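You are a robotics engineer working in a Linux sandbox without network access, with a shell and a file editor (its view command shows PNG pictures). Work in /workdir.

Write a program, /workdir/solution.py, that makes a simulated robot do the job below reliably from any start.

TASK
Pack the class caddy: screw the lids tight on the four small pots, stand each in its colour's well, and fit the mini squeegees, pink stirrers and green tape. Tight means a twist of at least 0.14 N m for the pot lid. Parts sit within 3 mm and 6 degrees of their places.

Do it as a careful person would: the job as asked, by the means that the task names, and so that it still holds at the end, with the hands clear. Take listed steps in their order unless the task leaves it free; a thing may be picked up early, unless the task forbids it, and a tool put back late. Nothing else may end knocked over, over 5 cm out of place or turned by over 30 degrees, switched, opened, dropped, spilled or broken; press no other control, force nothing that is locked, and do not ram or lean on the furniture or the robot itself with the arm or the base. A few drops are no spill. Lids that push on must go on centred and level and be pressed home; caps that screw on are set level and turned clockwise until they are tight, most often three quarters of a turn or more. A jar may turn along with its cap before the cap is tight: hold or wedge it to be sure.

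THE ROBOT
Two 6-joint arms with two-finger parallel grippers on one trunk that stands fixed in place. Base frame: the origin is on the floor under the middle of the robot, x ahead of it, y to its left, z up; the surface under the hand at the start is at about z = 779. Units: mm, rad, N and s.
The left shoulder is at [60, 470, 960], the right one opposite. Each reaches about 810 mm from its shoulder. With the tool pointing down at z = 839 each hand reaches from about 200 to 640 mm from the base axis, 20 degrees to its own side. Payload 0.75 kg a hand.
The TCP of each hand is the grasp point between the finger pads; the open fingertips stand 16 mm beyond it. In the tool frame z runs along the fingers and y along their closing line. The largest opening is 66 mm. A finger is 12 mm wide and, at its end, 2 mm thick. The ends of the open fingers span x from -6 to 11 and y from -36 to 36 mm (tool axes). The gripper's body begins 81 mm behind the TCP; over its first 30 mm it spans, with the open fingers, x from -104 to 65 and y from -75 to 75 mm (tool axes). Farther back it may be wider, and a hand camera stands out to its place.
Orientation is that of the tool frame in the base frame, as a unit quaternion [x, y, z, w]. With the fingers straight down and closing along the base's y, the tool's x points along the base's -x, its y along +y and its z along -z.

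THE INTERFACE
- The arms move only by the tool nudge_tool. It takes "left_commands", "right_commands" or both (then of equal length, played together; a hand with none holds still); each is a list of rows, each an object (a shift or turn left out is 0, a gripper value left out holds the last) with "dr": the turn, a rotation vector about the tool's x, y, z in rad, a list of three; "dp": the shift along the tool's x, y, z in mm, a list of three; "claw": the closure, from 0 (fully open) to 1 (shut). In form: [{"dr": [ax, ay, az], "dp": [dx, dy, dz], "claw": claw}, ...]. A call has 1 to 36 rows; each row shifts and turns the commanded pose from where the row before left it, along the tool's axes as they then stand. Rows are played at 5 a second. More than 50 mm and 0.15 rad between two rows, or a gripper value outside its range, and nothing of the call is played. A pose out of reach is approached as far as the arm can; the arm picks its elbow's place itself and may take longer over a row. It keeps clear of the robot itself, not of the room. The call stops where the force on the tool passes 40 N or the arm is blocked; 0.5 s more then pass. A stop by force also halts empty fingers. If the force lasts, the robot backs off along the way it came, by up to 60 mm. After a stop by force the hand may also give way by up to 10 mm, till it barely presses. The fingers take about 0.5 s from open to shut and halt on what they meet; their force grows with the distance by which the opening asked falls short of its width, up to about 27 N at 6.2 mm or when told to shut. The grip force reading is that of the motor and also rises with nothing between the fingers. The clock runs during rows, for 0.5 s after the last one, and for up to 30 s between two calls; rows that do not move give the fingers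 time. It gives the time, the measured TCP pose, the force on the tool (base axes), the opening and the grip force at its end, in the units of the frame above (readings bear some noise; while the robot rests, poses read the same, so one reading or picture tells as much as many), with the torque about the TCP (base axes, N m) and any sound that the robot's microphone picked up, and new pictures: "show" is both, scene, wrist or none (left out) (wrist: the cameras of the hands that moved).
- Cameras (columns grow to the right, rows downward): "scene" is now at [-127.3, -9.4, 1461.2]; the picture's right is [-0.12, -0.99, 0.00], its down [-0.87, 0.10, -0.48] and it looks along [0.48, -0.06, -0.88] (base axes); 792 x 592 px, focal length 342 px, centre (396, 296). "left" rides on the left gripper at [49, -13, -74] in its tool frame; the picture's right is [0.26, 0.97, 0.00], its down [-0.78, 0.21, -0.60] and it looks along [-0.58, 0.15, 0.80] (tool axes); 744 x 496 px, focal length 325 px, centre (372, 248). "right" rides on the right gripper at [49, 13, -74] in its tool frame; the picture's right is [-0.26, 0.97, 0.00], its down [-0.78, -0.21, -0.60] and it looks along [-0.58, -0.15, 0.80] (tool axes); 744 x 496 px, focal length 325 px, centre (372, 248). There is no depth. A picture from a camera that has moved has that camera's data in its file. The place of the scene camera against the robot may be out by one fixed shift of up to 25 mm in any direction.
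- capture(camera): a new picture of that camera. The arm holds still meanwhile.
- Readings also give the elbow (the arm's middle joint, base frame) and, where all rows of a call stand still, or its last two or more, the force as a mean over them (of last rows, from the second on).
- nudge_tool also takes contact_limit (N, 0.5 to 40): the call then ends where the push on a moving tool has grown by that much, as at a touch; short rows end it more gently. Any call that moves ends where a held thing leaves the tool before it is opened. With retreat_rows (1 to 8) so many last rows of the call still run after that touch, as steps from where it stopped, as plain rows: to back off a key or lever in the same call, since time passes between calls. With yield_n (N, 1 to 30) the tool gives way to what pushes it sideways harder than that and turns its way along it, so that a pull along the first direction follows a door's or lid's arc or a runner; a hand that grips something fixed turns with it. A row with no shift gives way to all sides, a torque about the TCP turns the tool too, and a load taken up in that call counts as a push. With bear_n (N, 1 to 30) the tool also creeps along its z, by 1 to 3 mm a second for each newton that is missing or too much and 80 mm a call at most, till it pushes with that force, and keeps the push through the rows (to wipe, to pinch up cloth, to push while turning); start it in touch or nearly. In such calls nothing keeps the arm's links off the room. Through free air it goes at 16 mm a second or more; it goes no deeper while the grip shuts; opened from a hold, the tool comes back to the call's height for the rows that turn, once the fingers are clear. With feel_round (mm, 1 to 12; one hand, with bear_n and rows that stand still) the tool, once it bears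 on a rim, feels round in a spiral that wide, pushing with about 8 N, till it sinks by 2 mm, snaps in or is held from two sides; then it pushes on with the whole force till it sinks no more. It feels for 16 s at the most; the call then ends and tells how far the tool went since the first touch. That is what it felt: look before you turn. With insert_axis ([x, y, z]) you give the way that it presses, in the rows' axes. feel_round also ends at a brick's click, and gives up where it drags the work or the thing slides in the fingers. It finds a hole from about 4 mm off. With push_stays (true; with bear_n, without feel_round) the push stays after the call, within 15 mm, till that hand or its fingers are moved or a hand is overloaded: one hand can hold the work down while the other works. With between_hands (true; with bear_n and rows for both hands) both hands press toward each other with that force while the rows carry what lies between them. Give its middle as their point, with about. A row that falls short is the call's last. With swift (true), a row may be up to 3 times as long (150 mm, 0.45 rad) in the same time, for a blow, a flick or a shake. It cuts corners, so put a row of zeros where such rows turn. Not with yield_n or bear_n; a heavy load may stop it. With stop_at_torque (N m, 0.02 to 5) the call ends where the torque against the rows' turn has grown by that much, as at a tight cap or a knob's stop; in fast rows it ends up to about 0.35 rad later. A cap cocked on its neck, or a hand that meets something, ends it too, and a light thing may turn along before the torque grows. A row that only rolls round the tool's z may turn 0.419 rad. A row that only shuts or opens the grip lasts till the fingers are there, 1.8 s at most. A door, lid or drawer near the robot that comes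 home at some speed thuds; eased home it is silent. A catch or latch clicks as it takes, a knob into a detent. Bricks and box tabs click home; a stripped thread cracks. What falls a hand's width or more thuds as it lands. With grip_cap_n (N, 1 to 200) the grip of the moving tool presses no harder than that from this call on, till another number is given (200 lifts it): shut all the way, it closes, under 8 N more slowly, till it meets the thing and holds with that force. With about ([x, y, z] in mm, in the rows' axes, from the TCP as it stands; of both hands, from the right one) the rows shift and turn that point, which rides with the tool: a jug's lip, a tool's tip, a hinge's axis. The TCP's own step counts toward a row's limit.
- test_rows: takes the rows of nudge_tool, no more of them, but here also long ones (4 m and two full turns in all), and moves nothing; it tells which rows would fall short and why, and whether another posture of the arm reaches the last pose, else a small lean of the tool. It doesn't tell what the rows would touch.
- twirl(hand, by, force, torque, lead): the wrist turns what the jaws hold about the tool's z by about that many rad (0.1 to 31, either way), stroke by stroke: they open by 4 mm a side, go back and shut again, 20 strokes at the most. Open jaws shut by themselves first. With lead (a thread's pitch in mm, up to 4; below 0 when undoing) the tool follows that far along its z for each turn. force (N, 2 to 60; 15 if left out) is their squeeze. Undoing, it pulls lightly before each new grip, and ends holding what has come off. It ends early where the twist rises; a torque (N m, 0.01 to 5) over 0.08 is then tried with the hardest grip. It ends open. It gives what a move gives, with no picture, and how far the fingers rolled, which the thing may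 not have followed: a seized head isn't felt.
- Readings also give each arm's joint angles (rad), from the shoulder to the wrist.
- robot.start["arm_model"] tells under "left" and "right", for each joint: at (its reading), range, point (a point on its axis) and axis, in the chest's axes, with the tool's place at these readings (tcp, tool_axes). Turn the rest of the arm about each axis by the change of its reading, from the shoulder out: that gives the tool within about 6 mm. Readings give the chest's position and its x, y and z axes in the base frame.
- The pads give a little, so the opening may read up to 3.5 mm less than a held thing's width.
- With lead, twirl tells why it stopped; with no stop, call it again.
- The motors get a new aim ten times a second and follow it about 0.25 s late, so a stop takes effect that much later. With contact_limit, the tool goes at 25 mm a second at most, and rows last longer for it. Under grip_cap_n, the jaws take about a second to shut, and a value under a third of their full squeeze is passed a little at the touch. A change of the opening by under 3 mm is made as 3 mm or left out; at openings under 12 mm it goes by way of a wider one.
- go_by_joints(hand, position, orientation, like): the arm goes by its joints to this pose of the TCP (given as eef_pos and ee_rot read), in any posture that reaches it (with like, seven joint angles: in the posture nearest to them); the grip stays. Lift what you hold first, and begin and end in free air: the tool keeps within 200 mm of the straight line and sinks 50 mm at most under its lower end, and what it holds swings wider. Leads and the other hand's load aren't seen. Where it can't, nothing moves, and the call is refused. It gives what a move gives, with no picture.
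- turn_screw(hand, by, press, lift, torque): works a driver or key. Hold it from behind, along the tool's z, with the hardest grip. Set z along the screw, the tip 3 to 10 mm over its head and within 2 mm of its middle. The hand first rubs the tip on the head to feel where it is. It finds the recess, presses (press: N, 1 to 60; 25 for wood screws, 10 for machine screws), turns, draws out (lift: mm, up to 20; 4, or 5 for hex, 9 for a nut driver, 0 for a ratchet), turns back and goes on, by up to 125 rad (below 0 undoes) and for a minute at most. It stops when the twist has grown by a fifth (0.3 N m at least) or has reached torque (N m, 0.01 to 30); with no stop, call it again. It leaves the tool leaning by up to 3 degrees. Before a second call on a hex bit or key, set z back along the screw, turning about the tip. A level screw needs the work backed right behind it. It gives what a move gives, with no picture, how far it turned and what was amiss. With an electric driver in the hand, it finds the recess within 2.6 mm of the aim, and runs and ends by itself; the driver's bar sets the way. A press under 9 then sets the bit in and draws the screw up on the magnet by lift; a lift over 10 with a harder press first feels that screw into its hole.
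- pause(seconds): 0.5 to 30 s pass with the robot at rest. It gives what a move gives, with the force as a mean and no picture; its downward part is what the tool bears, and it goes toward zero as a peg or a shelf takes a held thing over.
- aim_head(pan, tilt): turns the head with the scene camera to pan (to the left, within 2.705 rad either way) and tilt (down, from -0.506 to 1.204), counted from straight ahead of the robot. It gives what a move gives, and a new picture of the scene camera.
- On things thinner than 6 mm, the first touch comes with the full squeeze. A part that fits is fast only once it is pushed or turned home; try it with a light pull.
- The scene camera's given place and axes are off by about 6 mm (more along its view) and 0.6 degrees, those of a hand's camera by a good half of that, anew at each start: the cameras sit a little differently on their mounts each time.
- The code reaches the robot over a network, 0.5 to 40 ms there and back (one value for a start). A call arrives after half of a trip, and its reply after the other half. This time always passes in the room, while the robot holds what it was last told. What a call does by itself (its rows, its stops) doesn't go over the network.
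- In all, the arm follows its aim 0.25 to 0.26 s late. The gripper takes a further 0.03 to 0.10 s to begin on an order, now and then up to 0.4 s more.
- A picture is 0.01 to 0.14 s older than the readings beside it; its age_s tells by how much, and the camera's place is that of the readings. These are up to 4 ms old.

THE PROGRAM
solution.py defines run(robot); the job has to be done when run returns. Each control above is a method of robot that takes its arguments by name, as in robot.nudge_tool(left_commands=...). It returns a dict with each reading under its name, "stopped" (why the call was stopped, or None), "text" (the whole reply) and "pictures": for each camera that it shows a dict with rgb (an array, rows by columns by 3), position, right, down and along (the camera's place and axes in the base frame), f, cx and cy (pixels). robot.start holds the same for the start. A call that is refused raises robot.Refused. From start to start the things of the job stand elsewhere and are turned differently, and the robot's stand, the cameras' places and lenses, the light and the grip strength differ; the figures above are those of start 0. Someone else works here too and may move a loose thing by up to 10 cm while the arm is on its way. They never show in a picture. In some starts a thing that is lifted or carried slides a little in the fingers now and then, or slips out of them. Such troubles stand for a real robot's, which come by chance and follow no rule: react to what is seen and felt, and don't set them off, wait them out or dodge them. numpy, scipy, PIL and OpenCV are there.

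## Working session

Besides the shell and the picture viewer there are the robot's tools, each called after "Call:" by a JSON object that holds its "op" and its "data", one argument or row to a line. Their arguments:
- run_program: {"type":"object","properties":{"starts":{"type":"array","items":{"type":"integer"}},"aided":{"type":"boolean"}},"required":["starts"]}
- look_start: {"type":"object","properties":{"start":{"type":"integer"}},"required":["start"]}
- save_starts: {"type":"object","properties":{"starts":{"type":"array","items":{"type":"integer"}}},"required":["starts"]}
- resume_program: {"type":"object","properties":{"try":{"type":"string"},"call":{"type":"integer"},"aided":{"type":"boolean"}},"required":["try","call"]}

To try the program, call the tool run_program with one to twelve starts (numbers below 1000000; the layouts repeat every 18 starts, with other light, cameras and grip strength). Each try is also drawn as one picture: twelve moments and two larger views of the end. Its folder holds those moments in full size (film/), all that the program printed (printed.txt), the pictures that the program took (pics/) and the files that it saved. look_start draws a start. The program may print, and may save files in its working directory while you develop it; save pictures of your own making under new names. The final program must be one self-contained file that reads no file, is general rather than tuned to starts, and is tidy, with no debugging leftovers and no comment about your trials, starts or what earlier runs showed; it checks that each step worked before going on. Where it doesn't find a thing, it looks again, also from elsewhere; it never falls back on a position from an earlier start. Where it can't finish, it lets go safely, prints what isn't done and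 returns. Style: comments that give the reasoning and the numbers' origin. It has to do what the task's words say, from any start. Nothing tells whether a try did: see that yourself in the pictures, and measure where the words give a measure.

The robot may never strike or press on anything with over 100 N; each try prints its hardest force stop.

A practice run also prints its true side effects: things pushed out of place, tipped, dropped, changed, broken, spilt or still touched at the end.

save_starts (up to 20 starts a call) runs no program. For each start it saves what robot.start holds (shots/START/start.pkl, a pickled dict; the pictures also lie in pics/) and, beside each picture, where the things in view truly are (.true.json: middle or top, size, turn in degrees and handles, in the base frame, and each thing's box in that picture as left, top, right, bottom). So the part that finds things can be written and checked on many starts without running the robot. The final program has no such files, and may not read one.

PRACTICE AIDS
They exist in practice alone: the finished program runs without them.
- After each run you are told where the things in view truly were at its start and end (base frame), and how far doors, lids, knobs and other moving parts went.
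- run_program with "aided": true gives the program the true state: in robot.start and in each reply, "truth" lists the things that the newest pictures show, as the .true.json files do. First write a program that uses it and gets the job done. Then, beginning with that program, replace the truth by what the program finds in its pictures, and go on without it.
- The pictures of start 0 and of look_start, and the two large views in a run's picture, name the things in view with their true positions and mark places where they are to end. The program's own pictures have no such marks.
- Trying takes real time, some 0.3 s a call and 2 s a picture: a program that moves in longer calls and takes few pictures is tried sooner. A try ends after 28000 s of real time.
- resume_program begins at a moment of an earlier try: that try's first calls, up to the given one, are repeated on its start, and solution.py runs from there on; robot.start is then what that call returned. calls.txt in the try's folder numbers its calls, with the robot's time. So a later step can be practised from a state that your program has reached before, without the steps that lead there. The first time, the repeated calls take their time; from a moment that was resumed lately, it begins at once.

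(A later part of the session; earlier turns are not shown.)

```bash
cd /workdir; cat dev/src/i_survey.py dev/src/j_plan.py dev/src/k_hands.py
```

```text
# ---------------------------------------------------------------------------------------------
# Surveying the table
# ---------------------------------------------------------------------------------------------

class Survey:
    """Keeps the world's picture of the table up to date, to within a few mm."""

    HEAD_AIMS = [(0.0, 0.95), (0.3, 0.85), (-0.3, 0.85)]  # pan and tilt
    CADDY_SPREAD = [20, 20, 15, 0.012, 0.012, 0.05]  # the head camera's error, as the task gives it
    FOUND, STILL_THERE = 0.26, 0.12  # matches; bare table gives about 0

    def __init__(self, robot, world):
        self.robot, self.world = robot, world
        self.head_aim, self.head_error = self.HEAD_AIMS[0], np.eye(4)
        self.false_leads = []  # (kind, pose) that a close look did not bear out

    def head_view(self):
        for arm in self.world.arms:
            self.world.park(arm)
        picture = self.robot.aim_head(pan=self.head_aim[0], tilt=self.head_aim[1])["pictures"]["scene"]
        return View(picture, self.head_error @ camera_reading(picture))

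    def begin(self):
        """Find the caddy, calibrate the arms on it, and bring the head camera into line with them."""
        self.head_error = np.eye(4)
        for self.head_aim in self.HEAD_AIMS:
            view = self.head_view()
            fit = fit_caddy(view, find_caddy(view), self.CADDY_SPREAD, spans=(3, 2, 2, 2))
            if fit.support > 0.6:
                break
        else:
            raise Setback("the caddy is not in sight")
        middle = view.at_height(view.project(np.zeros((1, 3)), fit.pose), CADDY_TOP)[0]
        self.world.set_caddy(shift(*middle) @ turn(Z, yaw_of(fit.pose)))
        Calibration(self.world).run()
        fit = fit_caddy(self.head_view(), fit.pose, self.CADDY_SPREAD, spans=(3, 2, 2, 2))
        if fit.support < 0.6:
            raise Setback("the caddy was moved during the calibration")
        self.head_error = self.world.caddy @ inverse(fit.pose)

    def update(self):
        """Look over the table with the head. What it misses, the hands look for from above."""
        world, view = self.world, self.head_view()
        self.check_caddy(view)
        for thing in world.things:
            if thing.slot is not None and thing.pose is None and world.block is not None:
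                thing.pose = world.block @ thing.slot
            if thing.packed: say('  packed',thing.name,self.still_there(view, thing)) if not self.still_there(view, thing) else 0
        loose = [thing for thing in world.things if thing.seat is None and thing.grasp is None]
        lost = [thing for thing in loose if not self.still_there(view, thing)]
        racked = [thing for thing in loose if thing.slot is not None]
        if racked and all(thing in lost for thing in racked) and self.find_block(view, racked):
            lost = [thing for thing in lost if thing not in racked]
        near = {thing: world.caddy if thing.pose is None else thing.pose for thing in lost}
        for thing in lost:
            thing.pose = None
        for view in itertools.chain([view], self.hand_views()):
            for thing in lost:
                if thing.pose is None:
                    self.locate(view, thing, near[thing])
            if all(thing.pose is not None for thing in lost):
                break
        if world.area is None:
            world.area = Delaunay(np.vstack([carry(thing.pose, circle(22, 0))[:, :2] for thing in world.standing()]
                                            + [carry(world.caddy, MARKS)[:, :2]]))

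    def hand_views(self):
        for arm in self.world.arms:
            side = np.sign(arm.shoulder[Y])
            for x, y in (-130, 40), (-110, 230), (70, 210):  # round the caddy, on the arm's side
                point = np.r_[origin(self.world.caddy)[:2] + [x, side * y], TABLE]
                postures = self.world.viewpoints(arm, point, 20, (260, 340))
                if len(postures):
                    steepest = np.argmin(apart(arm.camera(postures), shift(*point)))
                    self.world.travel(arm, postures[steepest], [HEADROOM])
                    yield hand_view(arm)
            self.world.park(arm)

    def check_caddy(self, view):
        world = self.world
        for thing in world.standing():
            view.hide(thing.shape.points, thing.pose, 1)
        spread = [20, 20, 0.5, 0.003, 0.003, 0.1]
        fit = fit_caddy(view, world.caddy, spread, spans=(2, 2, 2))
        if fit.support < 0.6:
            view.hidden[:] = 0
            poses = world.caddy @ combine(grid((-120, 120), (-120, 120), 4), turn(Z, np.linspace(-0.3, 0.3, 13)))
            moved = fit_caddy(view, best_caddy_pose(view, poses), spread, spans=(3, 2, 2, 2))
            fit = max(fit, moved, key=lambda each: each.count)
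        if np.abs(carry(fit.pose, MARKS) - carry(world.caddy, MARKS)).max() > 4:
            world.set_caddy(fit.pose)
        view.hidden[:] = 0

    def still_there(self, view, thing):
        if thing.pose is None:
            return False
        poses = grid((-20, 20), (-20, 20), 4) @ thing.pose
        scores, near = match(view, thing.clearest() if thing.seat is not None else thing, poses, thing.floor()), apart(poses, thing.pose) < 9
        return scores[near].max() > max(self.STILL_THERE, 0.7 * scores.max())

    def find_block(self, view, racked):
        """The block is wood on wood, so it is found by the parts that stand in it."""
        top, first = TABLE + BLOCK_SIZE[Z], racked[0]
        places = TABLE_GRID @ shift(z=top + first.slot[Z, 3])
        places = places[sample(view.likeness(first.kind), view.project(np.zeros((1, 3)), places))[:, 0] > 0.3]
        poses = combine(places, spins(72)) @ inverse(first.slot)
        for thing in racked:
            poses = poses[worth_matching(view, thing, poses @ thing.slot)] if len(poses) else poses
        if not len(poses):
            return False
        scores = np.mean([match(view, thing, poses @ thing.slot, top + 1.5) for thing in racked], 0)
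        if self.world.block is not None:  # one or two parts say little about its turn
            scores -= 0.1 * np.abs(yaw_of(inverse(self.world.block) @ poses))
        if scores.max() < self.FOUND:
            return False
        self.world.set_block(poses[np.argmax(scores)])
        return True

    def locate(self, view, thing, near):
        """Search the whole table for a thing. From afar a round one looks alike standing or lying,
        so that is left to the close look before it is gripped."""
        if thing.slot is not None and self.world.block is None:
            self.find_block(view, [part for part in self.world.things if part.slot is not None])
            return
        attitudes = [thing.shape.upright] if thing.shape.is_round else spins(24) @ thing.shape.lying
        poses = np.concatenate([each[worth_matching(view, thing, each)] for each in (TABLE_GRID @ a for a in attitudes)])
        for name, lead in self.false_leads:
            poses = poses[(apart(poses, lead) > 20) | (name != thing.name)]
        if len(poses):
            scores = match(view, thing, poses)
            poses, scores = poses[scores > self.FOUND], scores[scores > self.FOUND]
        if len(poses):
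            free = self.world.room(thing, poses) > -8
            if free.any():  # of equal matches, the nearer is the likelier
                thing.pose = poses[free][np.argmax((scores - apart(poses, near) / 4000)[free])]
                thing.slot = None


# ---------------------------------------------------------------------------------------------
# Planning grips
# ---------------------------------------------------------------------------------------------
# Many a thing is out of reach of the arm that can get to its place, or can be gripped there only
# in another way than where it stands. It is then put down on the way and gripped anew.

PAD = shift(0.5, 0, 9)  # where a thing is held: 7 mm from the fingertips, in the middle of the pads
UPRIGHT = frame(np.zeros(3), [[0, 1, 0], [1, 0, 0], [0, 0, -1]])  # a thing hanging straight in the fingers
GRASPS = PAD @ turn(Y, np.radians(np.arange(-67.5, 68, 7.5))) @ UPRIGHT
TIP_GAP = 1.5  # the fingertips keep this far off the surface
LOOK_BACK, LIFT = 48.0, 34.0  # room needed back along the fingers, for a look, and straight up
RELEASE = 6.0  # the fingers open by only this much to let go, so as not to push the neighbours
RELAY_COST = 8.0  # costs count roughly as so many per cent of risk
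TIP_BALLS = hand_balls(40)[hand_balls(40)[:, Z] > 8]


def lean_of(grasp):
    """How far a held thing's foot points from the fingers' line toward the camera's side."""
    return np.arctan2(-grasp[..., X, Z], -grasp[..., Z, Z])


def any_grip(arm, grasp):
    return 0.0


def opening_for(thing):
    return min(thing.shape.width + 20, OPEN)


def clear_of(tool, level):
    """The tool pose(s), raised where the fingertips would touch a surface."""
    lowest = np.min(carry(tool, TIP_BALLS[:, :3])[..., Z] - TIP_BALLS[:, 3], -1)
    return shift(z=np.maximum(level + TIP_GAP - lowest, 0)) @ tool


def shortfall(value, enough):
    """A cost that rises from 0, where there is enough of something, to 6 where there is none."""
    return np.where(value > 0, 6 * np.square(np.maximum(1 - value / enough, 0)), np.inf)


def strain(arm, tools):
    """The cost of a posture near the joints' limits, the worst over the first axis."""
    q = arm.solve(tools)
    margins = np.minimum(q - JOINT_MIN, JOINT_MAX - q)
    cost = shortfall(margins - 0.03, 0.25).sum(-1).max(0) + np.square(q[0, ..., SWIVEL] / 1.5)
    return np.where(np.abs(q - q[0]).max((0, -1)) < 0.9, cost, np.inf)  # no flip of the wrist


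def crowding(tools, width, boxes, level=TABLE):
    """The cost of coming close to things, the worst over the first axis. The body is farther
    from the camera's sight than the fingers are, so it gets more room."""
    boxes = [box for box in boxes if box.distance(origin(tools)).min() < 240]
    fingers = gaps(tools, hand_balls(width)[len(BODY_BALLS):], boxes).min(0)
    body = gaps(tools, BODY_BALLS, boxes).min(0)
    enough = np.array([TIP_GAP if box.top <= level + 0.1 else 9 for box in boxes])  # the tips work just over level
    return (shortfall(fingers, enough) + shortfall(body - 2, 14)).sum(-1)


def comings_and_goings(tool):
    return np.stack([tool, tool @ shift(z=-LOOK_BACK), shift(z=LIFT) @ tool, tool @ shift(z=-LOOK_BACK / 2)])


def free_places(world, thing):
    """Where a thing can be put down, with a cost for standing close to others."""
    shape = thing.shape
    spots = grid((180, 720), (-450, 450), 25 if shape.is_round else 35)
    places = spots @ shape.upright if shape.is_round else combine(spots, spins(12) @ shape.lying)
    corners = carry(places, shape.points[::len(shape.points) // 16])[..., :2]
    places = places[np.all(world.area.find_simplex(corners) >= 0, 1)]
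    costs = shortfall(world.room(thing, places) - 6, 50)
    return places[costs < np.inf], costs[costs < np.inf]


class Leg:
    """The first leg of the best way to take a thing to a goal: which arm, and its tool's poses
    at the start and at the end. level is the surface at the goal, and preference(arm, grasp) an
    extra cost of arriving there like that. With rest, a held thing has to be put down first."""

    START, GOAL = 0, 1

    def __init__(self, world, thing, goal, level, preference, rest=False):
        hands = [(arm, grasp) for arm in world.arms for grasp in GRASPS]
        held = [(arm, thing.grasp) for arm in world.arms if arm.load is thing]
        hands += held
        relays, tolls = free_places(world, thing)
        places = np.concatenate([[thing.pose, goal], relays])
        tolls = np.r_[np.inf, 0, tolls + RELAY_COST]
        levels = np.r_[max(TABLE, thing.shape.foot(thing.pose)), level, np.full(len(relays), TABLE)]

        # Axes of tools and costs: place, hand, turn of the thing about its own axis.
        tools = np.stack([clear_of(places[:, None] @ thing.shape.alike @ inverse(grasp), levels[:, None])
                          for _, grasp in hands], 1)
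        tilts = np.pi - tilt_of(tools)
        costs = np.where(tilts < 1.2, np.square(tilts / (0.3 if thing.shape is OPEN_POT else 0.8)), np.inf)
        for i, (arm, grasp) in enumerate(hands):
            open_ = costs[:, i] < np.inf
            costs[:, i][open_] += strain(arm, comings_and_goings(tools[:, i][open_])[:3])
            costs[self.GOAL, i] += preference(arm, grasp)
        if held:
            costs[self.START], costs[self.START, -1] = np.inf, 0
            costs[self.GOAL, -1] += np.inf if rest else 0

        # Crowding is slow to reckon, so it is added only at places that a best route calls at.
        checked, boxes = {self.START} if held else set(), world.obstacles(but=[thing])
        while True:
            route, hand = self.best_route(costs.min(-1), tolls, thing)
            if checked.issuperset(route):
                break
            for place in set(route) - checked:
                open_ = costs[place] < np.inf
                width = thing.shape.width + RELEASE if place == self.GOAL else opening_for(thing)
                costs[place][open_] += crowding(comings_and_goings(tools[place][open_]), width, boxes, levels[place])
                checked.add(place)

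        self.arm, self.is_last = hands[hand][0], route[1] == self.GOAL
        q = self.arm.q
        ends = []
        for place in route[len(held):2]:  # of equally good turns, the one that the arm is nearest to
            postures = np.nan_to_num(self.arm.solve(tools[place, hand]))
            spin = np.argmin(costs[place, hand] + 0.3 * np.abs(postures - q).max(-1))
            q = postures[spin]
            ends.append((tools[place, hand, spin], places[place] @ thing.shape.alike[spin]))
        (self.pick, _), (self.place, self.pose) = ends[0], ends[-1]

    def best_route(self, costs, tolls, thing):
        to_go = np.where(np.arange(len(costs)) == self.GOAL, 0, np.inf)
        for _ in range(4):
            arriving = costs + (tolls + to_go)[:, None]
            leaving = costs + arriving.min(0)
            to_go = leaving.min(1)
            to_go[self.GOAL] = 0
        if to_go[self.START] == np.inf:
            raise Setback(f"no grip takes the {thing.name} to its place")
        route = [self.START]
        while route[-1] != self.GOAL:
            route.append(np.argmin(arriving[:, np.argmin(leaving[route[-1]])]))
        self.cost = to_go[self.START]
        return route, np.argmin(leaving[self.START])


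# ---------------------------------------------------------------------------------------------
# Handling things
# ---------------------------------------------------------------------------------------------

# How far a thing may be from where it is expected, as a step in its own axes.
SPREAD_UPRIGHT = [10, 10, 0.7, 0.005, 0.005, 0.01]
SPREAD_IN_HOLDER = [10, 10, 0.7, 0.04, 0.02, 0.06]
SPREAD_LYING = [10, 0.7, 10, 0.01, 0.3, 0.01]
SPREAD_HELD = [0.4, 2.5, 2.5, 0.06, 0.012, 0.012]  # the pads leave it three ways to slide
GOOD_FIT = 0.4  # the share of an outline that must lie on edges; labels and glare take the rest


def best_fit(view, thing, tries, spread, floor=0.0):
    """Fit a thing, beginning at the best of many poses; None if it is not there."""
    tries = tries[worth_matching(view, thing, tries)] if len(tries) > 1000 else tries
    if not len(tries):
        return None
    fit = fit_thing(view, thing, tries[np.argmax(match(view, thing, tries, floor))], spread, floor=floor)
    return fit if fit.support > GOOD_FIT and match(view, thing, fit.pose[None], floor)[0] > 0.15 else None


class Hands:
    def __init__(self, world, survey):
        self.world, self.survey = world, survey

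    def sight(self, view, thing):
        """Find a standing thing in a close view, to a part of a mm, and tell how it stands."""
        shape, pose, eye = thing.shape, thing.pose, origin(view.camera)
        for other in self.world.standing(but=[thing]):
            if length(origin(other.pose) - eye) < length(origin(pose) - eye):
                view.hide(other.shape.points, other.pose)
        nearby, middle = grid((-24, 24), (-24, 24), 3), shape.points.mean(0)
        if thing.slot is not None or thing.seat is not None:
            guesses = [(combine(nearby, pose @ turn(Z, np.array([-0.15, 0, 0.15]))), SPREAD_IN_HOLDER)]
        else:
            there = nearby @ shift(*carry(pose, middle[None])[0, :2]) @ turn(Z, yaw_of(pose))
            lying = spins(24) @ shift(*-carry(shape.lying, middle[None])[0, :2]) @ shape.lying
            same_way = np.abs(yaw_of(lying)) < np.pi / 2
            guesses = ([(there @ shape.upright, SPREAD_UPRIGHT), (combine(there, lying), SPREAD_LYING)] if shape.is_round
                       else [(combine(there, lying[way]), SPREAD_LYING) for way in (same_way, ~same_way)])
        seen = thing if thing.seat is None else thing.clearest()
        fits = [fit for tries, spread in guesses if (fit := best_fit(view, seen, tries, spread, thing.floor()))]
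        if not fits:
            self.survey.false_leads.append((thing.name, pose))
            thing.pose = thing.seat = None
            raise Setback(f"the {thing.name} is not where it was seen")
        found = max(fits, key=lambda fit: fit.support - 0.1 * (shape.is_round and tilt_of(fit.pose) > 1)).pose
        if thing.slot is not None:  # the block and the other parts in it go along
            self.world.set_block(shift(*origin(found - self.world.block @ thing.slot)[:2]) @ self.world.block)
        thing.pose = found

    def check_hold(self, arm):
        if not arm.holds(arm.load.shape):
            raise Setback(f"the {arm.load.name} is not in the {arm.side} hand")

    def sight_load(self, view, arm, floor=0.0):
        """Measure how the thing sits in the fingers, since it may have slid."""
        thing, seen = arm.load, arm.load.clearest()
        self.check_hold(arm)
        guess = arm.pose @ thing.grasp
        fit = fit_thing(view, seen, guess, SPREAD_HELD, floor=floor)
        if fit.support < 0.75:
            slides = turn(Y, np.pi / 2) @ grid((-12, 12), (-12, 12), 2) @ turn(Y, -np.pi / 2)
            tries = guess @ combine(slides, turn(X, np.linspace(-0.6, 0.6, 25)))
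            slid = best_fit(view, seen, tries, SPREAD_HELD, floor)
            fit = slid if slid and slid.count > 1.2 * fit.count else fit
        if fit.support > GOOD_FIT:
            if seen is not thing:  # the rest of it is now known well enough to find its edges
                fit = fit_thing(view, thing, fit.pose, SPREAD_HELD, floor=floor, spans=(3, 2, 2))
            thing.grasp = inverse(arm.pose) @ fit.pose
        view.hide(thing.shape.points, arm.pose @ thing.grasp)

    def pick(self, arm, thing, tool):
        """Grip a thing and lift it clear. False if it stands otherwise than the plan has it."""
        world, planned = self.world, thing.pose
        world.park(world.other(arm))
        arm.grip(opening_for(thing))
        world.travel(arm, arm.solve(tool @ shift(z=-LOOK_BACK)))
        self.sight(hand_view(arm), thing)
        change = step_between(planned, thing.pose)
        if length(change[:3]) > 8 or length(change[3:]) > 0.15:
            return False
        # The tool takes over the thing's place and heading; a tilt of the fit is mostly error.
        tool = thing.pose @ inverse(planned) @ tool
        tool = clear_of(tool, max(TABLE, thing.shape.foot(thing.pose)) - 0.01)
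        arm.slide(tool @ shift(z=-18))
        arm.settle(tool @ shift(z=-18), 1.5)
        arm.slide(tool, learn=False)
        if step_between(arm.pose, tool)[Z] > 3.5:
            raise Setback(f"the fingers met something on their way to the {thing.name}")
        arm.settle(tool, 1.0, tries=3)
        arm.grip(thing.shape.width - 5 if thing is world.tape else 0)  # the tape's card core may give
        grasp = inverse(arm.pose) @ thing.pose
        square = shift(grasp[X, 3], 0, grasp[Z, 3]) @ turn(Y, lean_of(grasp)) @ UPRIGHT
        if not arm.holds(thing.shape):
            raise Setback(f"the {arm.side} hand missed the {thing.name}")
        rise = 15 + (0 if thing.slot is None and thing.seat is None else BLOCK_DEPTH)  # the deepest of the holes
        arm.load, thing.grasp, thing.slot, thing.seat = thing, square, None, None
        arm.slide(shift(z=rise) @ arm.pose)
        self.check_hold(arm)
        self.survey.false_leads = [lead for lead in self.survey.false_leads if lead[0] != thing.name]
        return True

    def let_go(self, arm):
        thing = arm.load
        thing.pose = arm.pose @ thing.grasp
        arm.grip(thing.shape.width + RELEASE)
        arm.load = thing.grasp = None
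        arm.slide(arm.pose @ shift(z=-LOOK_BACK))

    def put_down(self, arm, pose):
        thing, world = arm.load, self.world
        world.travel(arm, arm.solve(shift(z=20) @ pose @ inverse(thing.grasp)))
        self.sight_load(hand_view(arm), arm)
        tool = clear_of(pose @ inverse(thing.grasp), TABLE)
        arm.slide(shift(z=5) @ tool)
        arm.settle(shift(z=5) @ tool, 1.5)
        arm.slide(tool, learn=False)
        self.let_go(arm)
        thing.pose = shift(*(origin(thing.pose) - origin(pose))[:2]) @ pose

    def set_aside(self, arm):
        """Put what a hand holds down at a free place nearby."""
        thing = arm.load
        places, tolls = free_places(self.world, thing)
        tolls += apart(places, arm.pose) / 100
        try:
            pose = Leg(self.world, thing, places[np.argmin(tolls)], TABLE, any_grip, rest=True).pose
        except Setback:  # it is held too straight to be laid flat, so it goes down as it hangs
            hanging = thing.shape.resting(frame(np.zeros(3), (arm.pose @ thing.grasp)[:3, :3]))
            places = shift(*origin(places)[:, :2].T) @ hanging
            pose = places[np.argmin(tolls + strain(arm, (places @ inverse(thing.grasp))[None]))]
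        self.put_down(arm, pose)

    def back_off(self, arm):
        """After a setback, get a hand clear of what it was working on."""
        arm.play([{}])  # for a fresh reading of the fingers
        thing = arm.load
        if thing is not None and not arm.holds(thing.shape):
            thing.pose = shift(*origin(arm.pose)[:2]) @ thing.shape.lying  # where to search first
            arm.load = thing.grasp = None
        if is_parked(arm):
            return
        if arm.load is None:
            arm.grip(arm.width + RELEASE)
            arm.slide(arm.pose @ shift(z=-LOOK_BACK))
        else:
            arm.slide(shift(z=LIFT) @ arm.pose)

    def easiest(self, things, goal, level, preference):
        """Of things that are alike, the one that is easiest to take to the goal."""
        costs, trouble = {}, Setback(f"no {things[0].name} is in sight")
        for thing in things:
            if thing.grasp is not None:
                return thing
            if thing.pose is not None:
                try:
                    costs[thing] = Leg(self.world, thing, goal, level, preference).cost
                except Setback as setback:  # hemmed in for now
                    trouble = setback
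        if not costs:
            raise trouble
        return min(costs, key=costs.get)

    def bring(self, thing, goal, level, preference):
        """Get a thing into a hand that can take it to the goal. Gives the last leg of its way."""
        for arm in self.world.arms:
            if arm.load not in (None, thing):
                self.set_aside(arm)
        for _ in range(12):
            leg = Leg(self.world, thing, goal, level, preference)
            if thing.grasp is None:
                self.pick(leg.arm, thing, leg.pick)
            elif leg.is_last:
                return leg
            else:
                self.put_down(leg.arm, leg.pose)
        raise Setback(f"the {thing.name} would not sit right in a hand")
```

```bash
cd /workdir; cat dev/src/l_pack.py dev/src/m_lids.py dev/src/n_job.py; cat dev/wrap.py dev/mk.sh
```

```text
# ---------------------------------------------------------------------------------------------
# Fitting things into the caddy
# ---------------------------------------------------------------------------------------------

HOVER = 3.0  # the last look is taken with the thing this far over its hole


def well_of(pot):
    return shift(*WELLS[pot.colour], SHUT_POT.grip_height - HOLE_DEPTH)


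def tip_in_sight(arm, grasp):
    """A thin part whose foot leans away from the camera is hidden by its own head."""
    return 15.0 * (lean_of(grasp) < -0.2)


def sight_caddy(view, world, seat):
    """Place the caddy as this view has it. Marks near the seat count most, so that what is wrong
    with the arm's calibration is the same for the seat and for the thing above it."""
    for thing in world.standing():
        view.hide(thing.shape.points, thing.pose)
    weights = 0.2 + 1 / (1 + np.square(length(MARKS[:, :2] - origin(seat)[:2]) / 25))
    start = best_caddy_pose(view, world.caddy @ grid((-8, 8), (-8, 8), 1))
    fit = fit_caddy(view, world.caddy, [4, 4, 0.8, 0.004, 0.004, 0.02], start, (5, 4, 3, 2, 2), weights)
    if fit.support < GOOD_FIT or fit.count < 20:
        say('  caddy fit',fit.support,fit.count)
        raise Setback("the caddy is not where it was seen")
    world.set_caddy(fit.pose)
    return fit.pose


class Fitting:
    """Takes a thing to its seat: by eye as far as that goes, and then by feel.
    Heights are those of the thing's foot over the mouth of its hole, or the top of its peg."""

    def __init__(self, hands, things, seat):
        world, preference = hands.world, any_grip if things[0].shape.is_round else tip_in_sight
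        self.hands, self.world, self.seat = hands, world, seat
        self.thing = hands.easiest(things, world.caddy @ seat, CADDY_TOP, preference)
        leg = hands.bring(self.thing, world.caddy @ seat, CADDY_TOP, preference)
        self.arm, self.caddy = leg.arm, world.caddy
        self.depth = PEG_HEIGHT if self.thing is world.tape else HOLE_DEPTH
        self.foot = shift(z=-self.thing.shape.grip_height)
        self.mouth = inverse(self.caddy) @ leg.pose @ self.foot @ shift(z=self.depth)  # turned as the arm likes it

    def tool_at(self, height, x=0.0, y=0.0):
        return self.caddy @ self.mouth @ shift(x, y, height) @ inverse(self.thing.grasp @ self.foot)

    def foot_place(self):
        return origin(inverse(self.caddy @ self.mouth) @ self.arm.pose @ self.thing.grasp @ self.foot)

    def look(self, floor=0.0):
        view = hand_view(self.arm)
        self.hands.sight_load(view, self.arm, floor)
        self.caddy = sight_caddy(view, self.world, self.seat)

    def enter(self):
        """Get the foot into the mouth. The arm goes astray by a mm or so on its way down, more than
        the holes allow; on the rim it then presses with some 5 N and feels round in a spiral."""
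        arm = self.arm
        arm.settle(self.tool_at(HOVER), 0.6, origin(self.thing.grasp @ self.foot))
        self.look()
        self.t=['hover', self.foot_place()]
        if length(self.foot_place()[:2]) > 1.5:
            return False
        arm.slide(self.tool_at(-4.5), learn=False)
        self.t+=['down', self.foot_place()]
        if self.foot_place()[Z] > -3:
            share = np.linspace(0.25, 1, 12)
            angles = np.arange(12) * np.pi / 3
            spiral = self.tool_at(-3.5 - 2.5 * share, 2 * share * np.cos(angles), 2 * share * np.sin(angles))
            arm.follow(arm.solve(spiral), learn=False)
            self.t+=['weave', self.foot_place()]
        return self.foot_place()[Z] < -3

    def push_home(self):
        """The thing may slide up in the fingers rather than into the hole, so the picture decides."""
        for _ in range(2):
            self.arm.slide(self.tool_at(-self.depth - 2), learn=False)
            self.look(CADDY_TOP + 1.5)
            self.t+=['home', self.foot_place()]
            if not -self.depth + 2.5 < self.foot_place()[Z] < -3:
                break
        return self.foot_place()[Z] < -self.depth + 2.5

    def check_seat(self):
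        thing, view = self.thing, hand_view(self.arm)
        fit = fit_thing(view, thing.clearest(), thing.pose, [1.5, 1.5, 4, 0.05, 0.05, 0.03], floor=thing.floor())
        miss = step_between(sight_caddy(view, self.world, self.seat) @ self.seat, fit.pose)
        say('  seat',miss,'%.2f'%fit.support)
        if fit.support < GOOD_FIT or miss[Z] > 3 or length(miss[3:5]) > 0.1:
            raise Setback(f"the {thing.name} does not sit right")
        thing.packed = True

    def run(self):
        arm, thing = self.arm, self.thing
        self.world.travel(arm, arm.solve(self.tool_at(14)))
        self.look()
        for _ in range(8):
            ok=self.enter() and self.push_home()
            say(' ',*self.t,'lean %.2f'%lean_of(thing.grasp))
            if ok:
                break
            arm.slide(shift(z=max(HOVER - self.foot_place()[Z], 0)) @ arm.pose, learn=False)
        else:
            if thing.shape.is_round:
                self.hands.set_aside(arm)  # for a fresh grip
            raise Setback(f"the {thing.name} would not go into its place")
        thing.seat = self.seat
        self.hands.let_go(arm)
        thing.pose = self.world.caddy @ self.seat
        self.check_seat()


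# ---------------------------------------------------------------------------------------------
# Screwing the lids on
# ---------------------------------------------------------------------------------------------

LID_SET, LID_SEATED = 37.0, 33.0  # height of the lid's middle: set on the neck, and screwed down
STROKE = (-2.85, 2.85)  # of the wrist's roll; rising is clockwise, seen from above
PRESS = 7.0  # N, keeps the lid in its thread
TWIST = 0.28  # N m; twice what the task asks, as the reading of it is rough
FIRM_TWIST = 0.19  # still safely tight, if it is read several times running
SEAL = 0.5  # N m for each rad that a seated lid is turned on


def bearing(arm, poses):
    return np.arctan2(*(origin(poses) - arm.shoulder).T[[Y, X]])


def wound_back(arm, places, grasp):
    """The tool, straight down and with its wrist rolled back, that holds a round thing at a place."""
    grasp = shift(*origin(grasp)) @ UPRIGHT
    places = shift(*origin(places).T) @ turn(Z, bearing(arm, places) + np.pi / 2)
    roll = np.nan_to_num(arm.solve(places @ inverse(grasp))[..., ROLL])
    return places @ turn(Z, roll - STROKE[0]) @ inverse(grasp)


def level_grip_by(twister):
    return lambda arm, grasp: 0.0 if arm is twister and abs(lean_of(grasp)) < 0.1 else np.inf


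def over(pot, height):
    return pot.pose @ shift(z=height - pot.shape.grip_height)


class Lidder:
    """One hand sets the lid and runs it down. On the table the pot begins to turn along before
    the lid is tight, so it is then lifted by the lid and the other hand holds it for the rest."""

    def __init__(self, hands):
        self.hands, self.world = hands, hands.world

    def twisting_cost(self, arm, pot, places):
        """The cost of turning a lid all the way round, with the fingers straight down."""
        tools = shift(*origin(places)[:, :2].T, TABLE + LID_SEATED + 11) @ turn(Z, bearing(arm, places)) @ DOWN
        costs = strain(arm, np.stack([tools, shift(z=LOOK_BACK) @ tools]))
        boxes = self.world.obstacles(but=[pot])
        for i in np.flatnonzero(costs < np.inf):
            costs[i] += crowding((tools[i] @ spins(16))[:, None], 56, boxes)[0]
        return costs

    def prepare(self, pot):
        """See that the pot stands where an arm can twist its lid, and give that arm."""
        world, hands = self.world, self.hands
        for _ in range(3):
            costs = [self.twisting_cost(arm, pot, pot.pose[None])[0] for arm in world.arms]
            if min(costs) < RELAY_COST / 2 and tilt_of(pot.pose) < 0.3:
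                return world.arms[np.argmin(costs)]
            places, tolls = free_places(world, pot)
            tolls += apart(places, pot.pose) / 100
            tolls += np.min([self.twisting_cost(arm, pot, places) for arm in world.arms], 0)
            leg = hands.bring(pot, places[np.argmin(tolls)], TABLE, any_grip)
            hands.put_down(leg.arm, leg.pose)
        raise Setback(f"there is no room to turn a lid on the {pot.name}")

    def set_lid(self, arm, pot):
        world, hands = self.world, self.hands

        def tool_at(height):
            return wound_back(arm, over(pot, height), lid.grasp)

        lid = hands.easiest(world.lids, over(pot, LID_SET), TABLE, level_grip_by(arm))
        for _ in range(4):
            hands.bring(lid, over(pot, LID_SET), TABLE, level_grip_by(arm))
            # From straight above the lid would hide the pot, so the hand stands back from it.
            asides = shift(z=np.arange(0, 80, 10)) @ tool_at(LID_SET + 18) @ shift(x=-42)
            free = gaps(asides, world.balls(arm), world.obstacles()).min(-1) > 8
            world.travel(arm, arm.solve(asides[np.argmax(free)]))
            view, planned = hand_view(arm), pot.pose
            hands.sight_load(view, arm)
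            hands.sight(view, pot)

            if apart(planned, pot.pose) > 15 or tilt_of(pot.pose) > 0.3:
                raise Setback(f"the {pot.name} has been moved")
            world.travel(arm, arm.solve(tool_at(LID_SET + 16)))
            for _ in range(2):
                arm.settle(tool_at(LID_SET + 8), 0.8, origin(lid.grasp))
                arm.slide(tool_at(LID_SET - 3), learn=False)
                say('  set',origin(inverse(over(pot,LID_SET))@arm.pose@lid.grasp),'grasp',origin(lid.grasp),'%.2f'%lean_of(lid.grasp))
                if (arm.pose @ lid.grasp)[Z, 3] < over(pot, LID_SET + 2.5)[Z, 3]:  # on the rim it is 5 mm higher
                    return lid
                arm.slide(shift(z=6) @ arm.pose, learn=False)
        raise Setback(f"the lid would not go onto the {pot.name}")

    @staticmethod
    def roll(arm, angle, press=0.0):
        """Roll the wrist alone, while the other joints keep their place and press along the tool."""
        aim = arm.q + arm.jacobian(arm.q)[Z] * press / 1000 / STIFFNESS
        arm.send([aim, np.r_[aim[:ROLL], angle]])

    def wind_back(self, arm):
        """Let go of the lid, roll back for another stroke and grip it again."""
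        self.roll(arm, arm.q[ROLL])
        arm.grip(56)
        self.roll(arm, STROKE[0])
        arm.grip(0)
        self.hands.check_hold(arm)

    def run_down(self, arm):
        """Two strokes make 1.8 turns, and a lid is seated after about 1.2. The pot may be lifted
        by it once it has gone half of the way down."""
        before = arm.pose[Z, 3]
        self.roll(arm, STROKE[1], PRESS)
        for _ in range(3):
            self.wind_back(arm)
            self.roll(arm, STROKE[1], PRESS)
            say('  sank %.1f'%(before-arm.pose[Z,3]))
            if before - arm.pose[Z, 3] > (LID_SET - LID_SEATED) / 2:
                break
        self.roll(arm, arm.q[ROLL])

    def meeting(self, arm, pot):
        """The nearest and lowest place where the other hand can grip the pot from the side:
        the pot's place, and that hand's pose as seen from there."""
        world, holder = self.world, self.world.other(arm)
        heights = TABLE + SHUT_POT.grip_height + np.arange(70, 200, 20)
        places = combine(grid((250, 600), (-250, 250), 50), shift(z=heights))
        twists = wound_back(arm, places, pot.grasp)
        costs = strain(arm, twists[None] @ turn(Z, -STROKE[0]))
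        costs += apart(places, arm.pose) / 150 + (origin(places)[:, Z] - TABLE) / 40
        # The holder's fingers lie level, its camera below, its pads well under the lid's fingertips.
        headings = turn(Z, bearing(holder, places)[:, None] + np.linspace(-1.2, 1.2, 9))
        holds = shift(z=9 - SHUT_POT.grip_height) @ headings @ turn(Y, np.pi / 2) @ shift(z=-4)
        ways = places[:, None] @ holds @ shift(z=np.array([0, -35, -70]))[:, None, None]
        costs = costs[:, None] + strain(holder, ways)
        for place, heading in zip(*np.unravel_index(np.argsort(costs, None), costs.shape)):
            if costs[place, heading] == np.inf:
                break
            way, twister = ways[:, place, heading], world.arm_boxes(arm, arm.solve(twists[place]))
            if (gaps(way, hand_balls(OPEN), world.obstacles()).min() > 15 and gaps(way, BODY_BALLS, twister).min() > 15
                    and gaps(twists[place] @ spins(8), world.balls(arm), world.obstacles()).min() > 15):
                return places[place], holds[place, heading]
        raise Setback("the hands have no room to meet")

    def twist_by(self, arm, angle):
        """Roll on, and give the wrist's torque: the mean of its reading and of what its lag says."""
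        if arm.q[ROLL] + angle > STROKE[1]:
            self.wind_back(arm)
        self.roll(arm, arm.q[ROLL] + angle)
        reading = -np.dot(arm.reply[arm.side + "_ft_torque"], arm.pose[:3, Z])
        return (reading + (arm.aim_q[ROLL] - arm.q[ROLL]) * STIFFNESS[ROLL]) / 2

    def twist_tight(self, arm, pot, friction):
        twists = [0.0]
        # A weak grip may slip a little short of TWIST, and the lid would then walk out of the fingers.
        while twists[-1] < TWIST and min(twists[-4:]) < FIRM_TWIST:
            if len(twists) > 50:
                raise Setback(f"the lid of the {pot.name} does not get tight")
            twists.append(self.twist_by(arm, np.clip(0.7 * (TWIST - twists[-1]) / SEAL, 0.1, 0.3)) - friction)
        say('  twists',np.array(twists[1:]),'friction %.2f'%friction)
        self.roll(arm, arm.q[ROLL])

    def tighten(self, arm, pot):
        world, holder = self.world, self.world.other(arm)
        place, hold = self.meeting(arm, pot)
        arm.slide(shift(z=15) @ arm.pose)
        world.travel(arm, arm.solve(wound_back(arm, place, pot.grasp)))
        self.hands.sight_load(hand_view(arm), arm)
        arm.slide(wound_back(arm, place, pot.grasp))
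        friction = np.mean([self.twist_by(arm, 0.1) for _ in range(3)])  # the wrist's own, as it turns freely
        hold = shift(*origin(arm.pose @ pot.grasp)) @ hold
        holder.grip(OPEN)
        world.travel(holder, holder.solve(hold @ shift(z=-70)))
        holder.settle(hold @ shift(z=-35), 2)
        holder.settle(hold, 1.5)
        holder.grip(0)
        if not holder.holds(OPEN_POT):
            if holder.width < 5 and arm.holds(LID):  # there is nothing under the lid
                arm.load = Thing("lid", LID)
                arm.load.pose, arm.load.grasp = over(pot, LID_SET), pot.grasp
                world.lids.append(arm.load)
                pot.reshape(OPEN_POT)
                pot.grasp = None
            raise Setback(f"the {holder.side} hand missed the {pot.name}")
        self.twist_tight(arm, pot, friction)
        pot.tight = True
        holder.grip(OPEN)
        holder.slide(holder.pose @ shift(z=-70))
        world.park(holder)

    def shut(self, pot):
        world, hands = self.world, self.hands
        if pot.pose is None:
            raise Setback(f"the {pot.name} is not in sight")
        arm = self.prepare(pot)
        if pot.shape is OPEN_POT:
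            lid = self.set_lid(arm, pot)
            world.lids.remove(lid)
            pot.reshape(SHUT_POT)
            arm.load, pot.grasp = pot, lid.grasp
            self.run_down(arm)
        else:
            hands.bring(pot, pot.pose, TABLE, level_grip_by(arm))
        self.tighten(arm, pot)
        hands.put_down(arm, Leg(world, pot, world.caddy @ well_of(pot), CADDY_TOP, any_grip, rest=True).pose)


# ---------------------------------------------------------------------------------------------
# The job
# ---------------------------------------------------------------------------------------------

class Job:
    TRIES, ROUNDS = 5, 2

    def __init__(self, robot):
        self.world = World([Arm(robot, side) for side in ("left", "right")])
        self.survey = Survey(robot, self.world)
        self.hands = Hands(self.world, self.survey)
        self.lidder = Lidder(self.hands)
        self.setbacks = (Setback, robot.Refused)
        world = self.world
        # Each seat, with its name and the things that may go there.
        self.seats = [(f"stand the {pot.name} in its well", well_of(pot), [pot]) for pot in world.pots]
        for parts in world.squeegees, world.stirrers:
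            kind, height = parts[0].kind, parts[0].shape.grip_height - HOLE_DEPTH
            self.seats += [(f"fit {kind} {i + 1}", shift(*slot, height), parts) for i, slot in enumerate(SLOTS[kind])]
        self.seats.append(("fit the tape", shift(*PEG, TAPE.grip_height), [world.tape]))

    def open_steps(self):
        """The steps that are not done, in the task's order: their names, and what to call."""
        steps = [(f"tighten a lid on the {pot.name}", partial(self.lidder.shut, pot))
                 for pot in self.world.pots if not pot.tight]
        return steps + [(name, partial(self.pack, things, seat)) for name, seat, things in self.seats
                        if not any(thing.packed and thing.seat is seat for thing in things)]

    def pack(self, things, seat):
        if things[0].kind == "pot" and not things[0].tight:
            raise Setback("its lid is not tight")
        there = [thing for thing in things if thing.seat is seat]
        Fitting(self.hands, there or [thing for thing in things if thing.seat is None], seat).run()

    def attempt(self, name, *actions):
        """Do some actions. After a setback the hands back off, the empty one first, as it may
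        be holding what the other one carries."""
        try:
            for action in actions:
                action()
            return True
        except self.setbacks as setback:
            print(f"{name}: {setback}")
            say('SETBACK',[f.name for f in traceback.extract_tb(setback.__traceback__)][2:])
        for arm in sorted(self.world.arms, key=lambda arm: arm.load is not None):
            try:
                self.hands.back_off(arm)
            except self.setbacks as setback:
                print(f"backing off: {setback}")
        return False

    def work(self):
        failures = Counter()
        for allowed in self.TRIES * np.arange(1, self.ROUNDS + 1):
            while steps := [step for step in self.open_steps() if failures[step[0]] < allowed]:
                name, action = steps[0]
                say(name)
                failures[name] += not self.attempt(name, self.survey.update, action)
            self.survey.false_leads.clear()

    def clear_hands(self):
        for arm in self.world.arms:
            if arm.load is not None:
                self.hands.set_aside(arm)
            self.world.park(arm)

    def run(self):
        if any(self.attempt("find the caddy", self.survey.begin) for _ in range(self.TRIES)):
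            self.work()
        any(self.attempt("clear the hands", self.clear_hands) for _ in range(self.TRIES))
        for name, _ in self.open_steps():
            print("Not done:", name)


def run(robot):
    Job(robot).run()


# ===== development only =====
import pickle, time as _time, traceback
np.set_printoptions(precision=2, suppress=True, linewidth=200)
import builtins
_notes=[]
def print(*a): _notes.append(' '.join(map(str,a)))
class Spy:
    def __init__(s,robot):
        s._r=robot; s.log=[]; s.start=robot.start; s.Refused=robot.Refused; s.world=None; s.notes=[]; s.last=robot.start
        s._add('start',{},robot.start)
    def _add(s,name,args,r):
        d={k:v for k,v in r.items() if k not in('pictures','text')}
        d['pictures']={c:{**{k:v for k,v in p.items() if k!='rgb'},'jpg':cv2.imencode('.png',p['rgb'],[cv2.IMWRITE_PNG_COMPRESSION,1])[1]} for c,p in r.get('pictures',{}).items()}
        d['more']=[l for l in r.get('text','').split('\n') if not l.startswith(('left_','right_','chest','head pan','time:','left joints','right joints'))]
        d['name']=name; d['args']={k:(len(v) if k.endswith('commands') else v) for k,v in args.items()}
        w=s.world
        if w is not None:
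            d['arms']={a.side:dict(q=a.q.copy(),aim_q=a.aim_q.copy(),errors=a.errors.copy(),width=a.width,trim=a.trim.copy()) for a in w.arms}
            d['world']=dict(caddy=w.caddy,block=w.block,things=[(t.kind,t.colour,t.shape is SHUT_POT,t.pose,t.grasp,t.seat) for t in w.things])
        d['stack']=[f.name for f in traceback.extract_stack()[:-2] if f.name not in('<module>','call')][-7:]
        s.log.append(d)
        if 'time' in r: s.last=r
        if r.get('stopped'): print('   !! call',len(s.log)-1,r['stopped'][:150])
        for l in d['more']:
            if 'thud' in l or 'crack' in l or 'sound' in l or 'click' in l: print('   !! call',len(s.log)-1,l[:150])
    def __getattr__(s,name):
        def call(**k):
            r=getattr(s._r,name)(**k); s._add(name,k,r); return r
        return call
SPY=None
_winit=World.__init__
def _w(self,arms): _winit(self,arms); SPY.world=self
World.__init__=_w
def truth(name,r=None): return [t for t in (r or SPY.last).get('truth',[]) if name in t['name']]
def say(*a): print('[%d %.0f]'%(len(SPY.log)-1,SPY.last['time']),*a)
_run=globals().get('run')
def run(robot):
    global SPY
    SPY=Spy(robot); t=_time.process_time()
    try: (globals().get('main') or _run)(SPY)
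    finally:
        pickle.dump(SPY.log,open('log.pkl','wb')); say('end; cpu %.0f'%(_time.process_time()-t),'pictures',sum(len(d['pictures']) for d in SPY.log))
        open('notes.txt','w').write('\n'.join(_notes)+'\n'); builtins.print('setbacks',sum('SETBACK' in n for n in _notes),'not done',sum('Not done' in n for n in _notes))
def fill_from_truth(w,T):
    P=lambda t,z:shift(t['centre'][0],t['centre'][1],z)@turn(Z,np.radians(t['yaw']))
    for kind,L in(('pot lid',w.lids),('squeegee',w.squeegees),('stirrer',w.stirrers),('tape',[w.tape])):
        for x,t in zip(L,[t for t in T if kind in t['name']]): x.pose=P(t,t['centre'][2]-t['size'][2]/2+x.shape.grip_height)
    for x in w.pots:
        for t in T:
            if x.colour+' paste' in t['name']: x.pose=P(t,TABLE+17)
    for t in T:
        if 'block' in t['name']: w.block=P(t,808)
cd /workdir; cat dev/src/*.py dev/wrap.py "$@" > solution.py; python3 -c "import solution"
```

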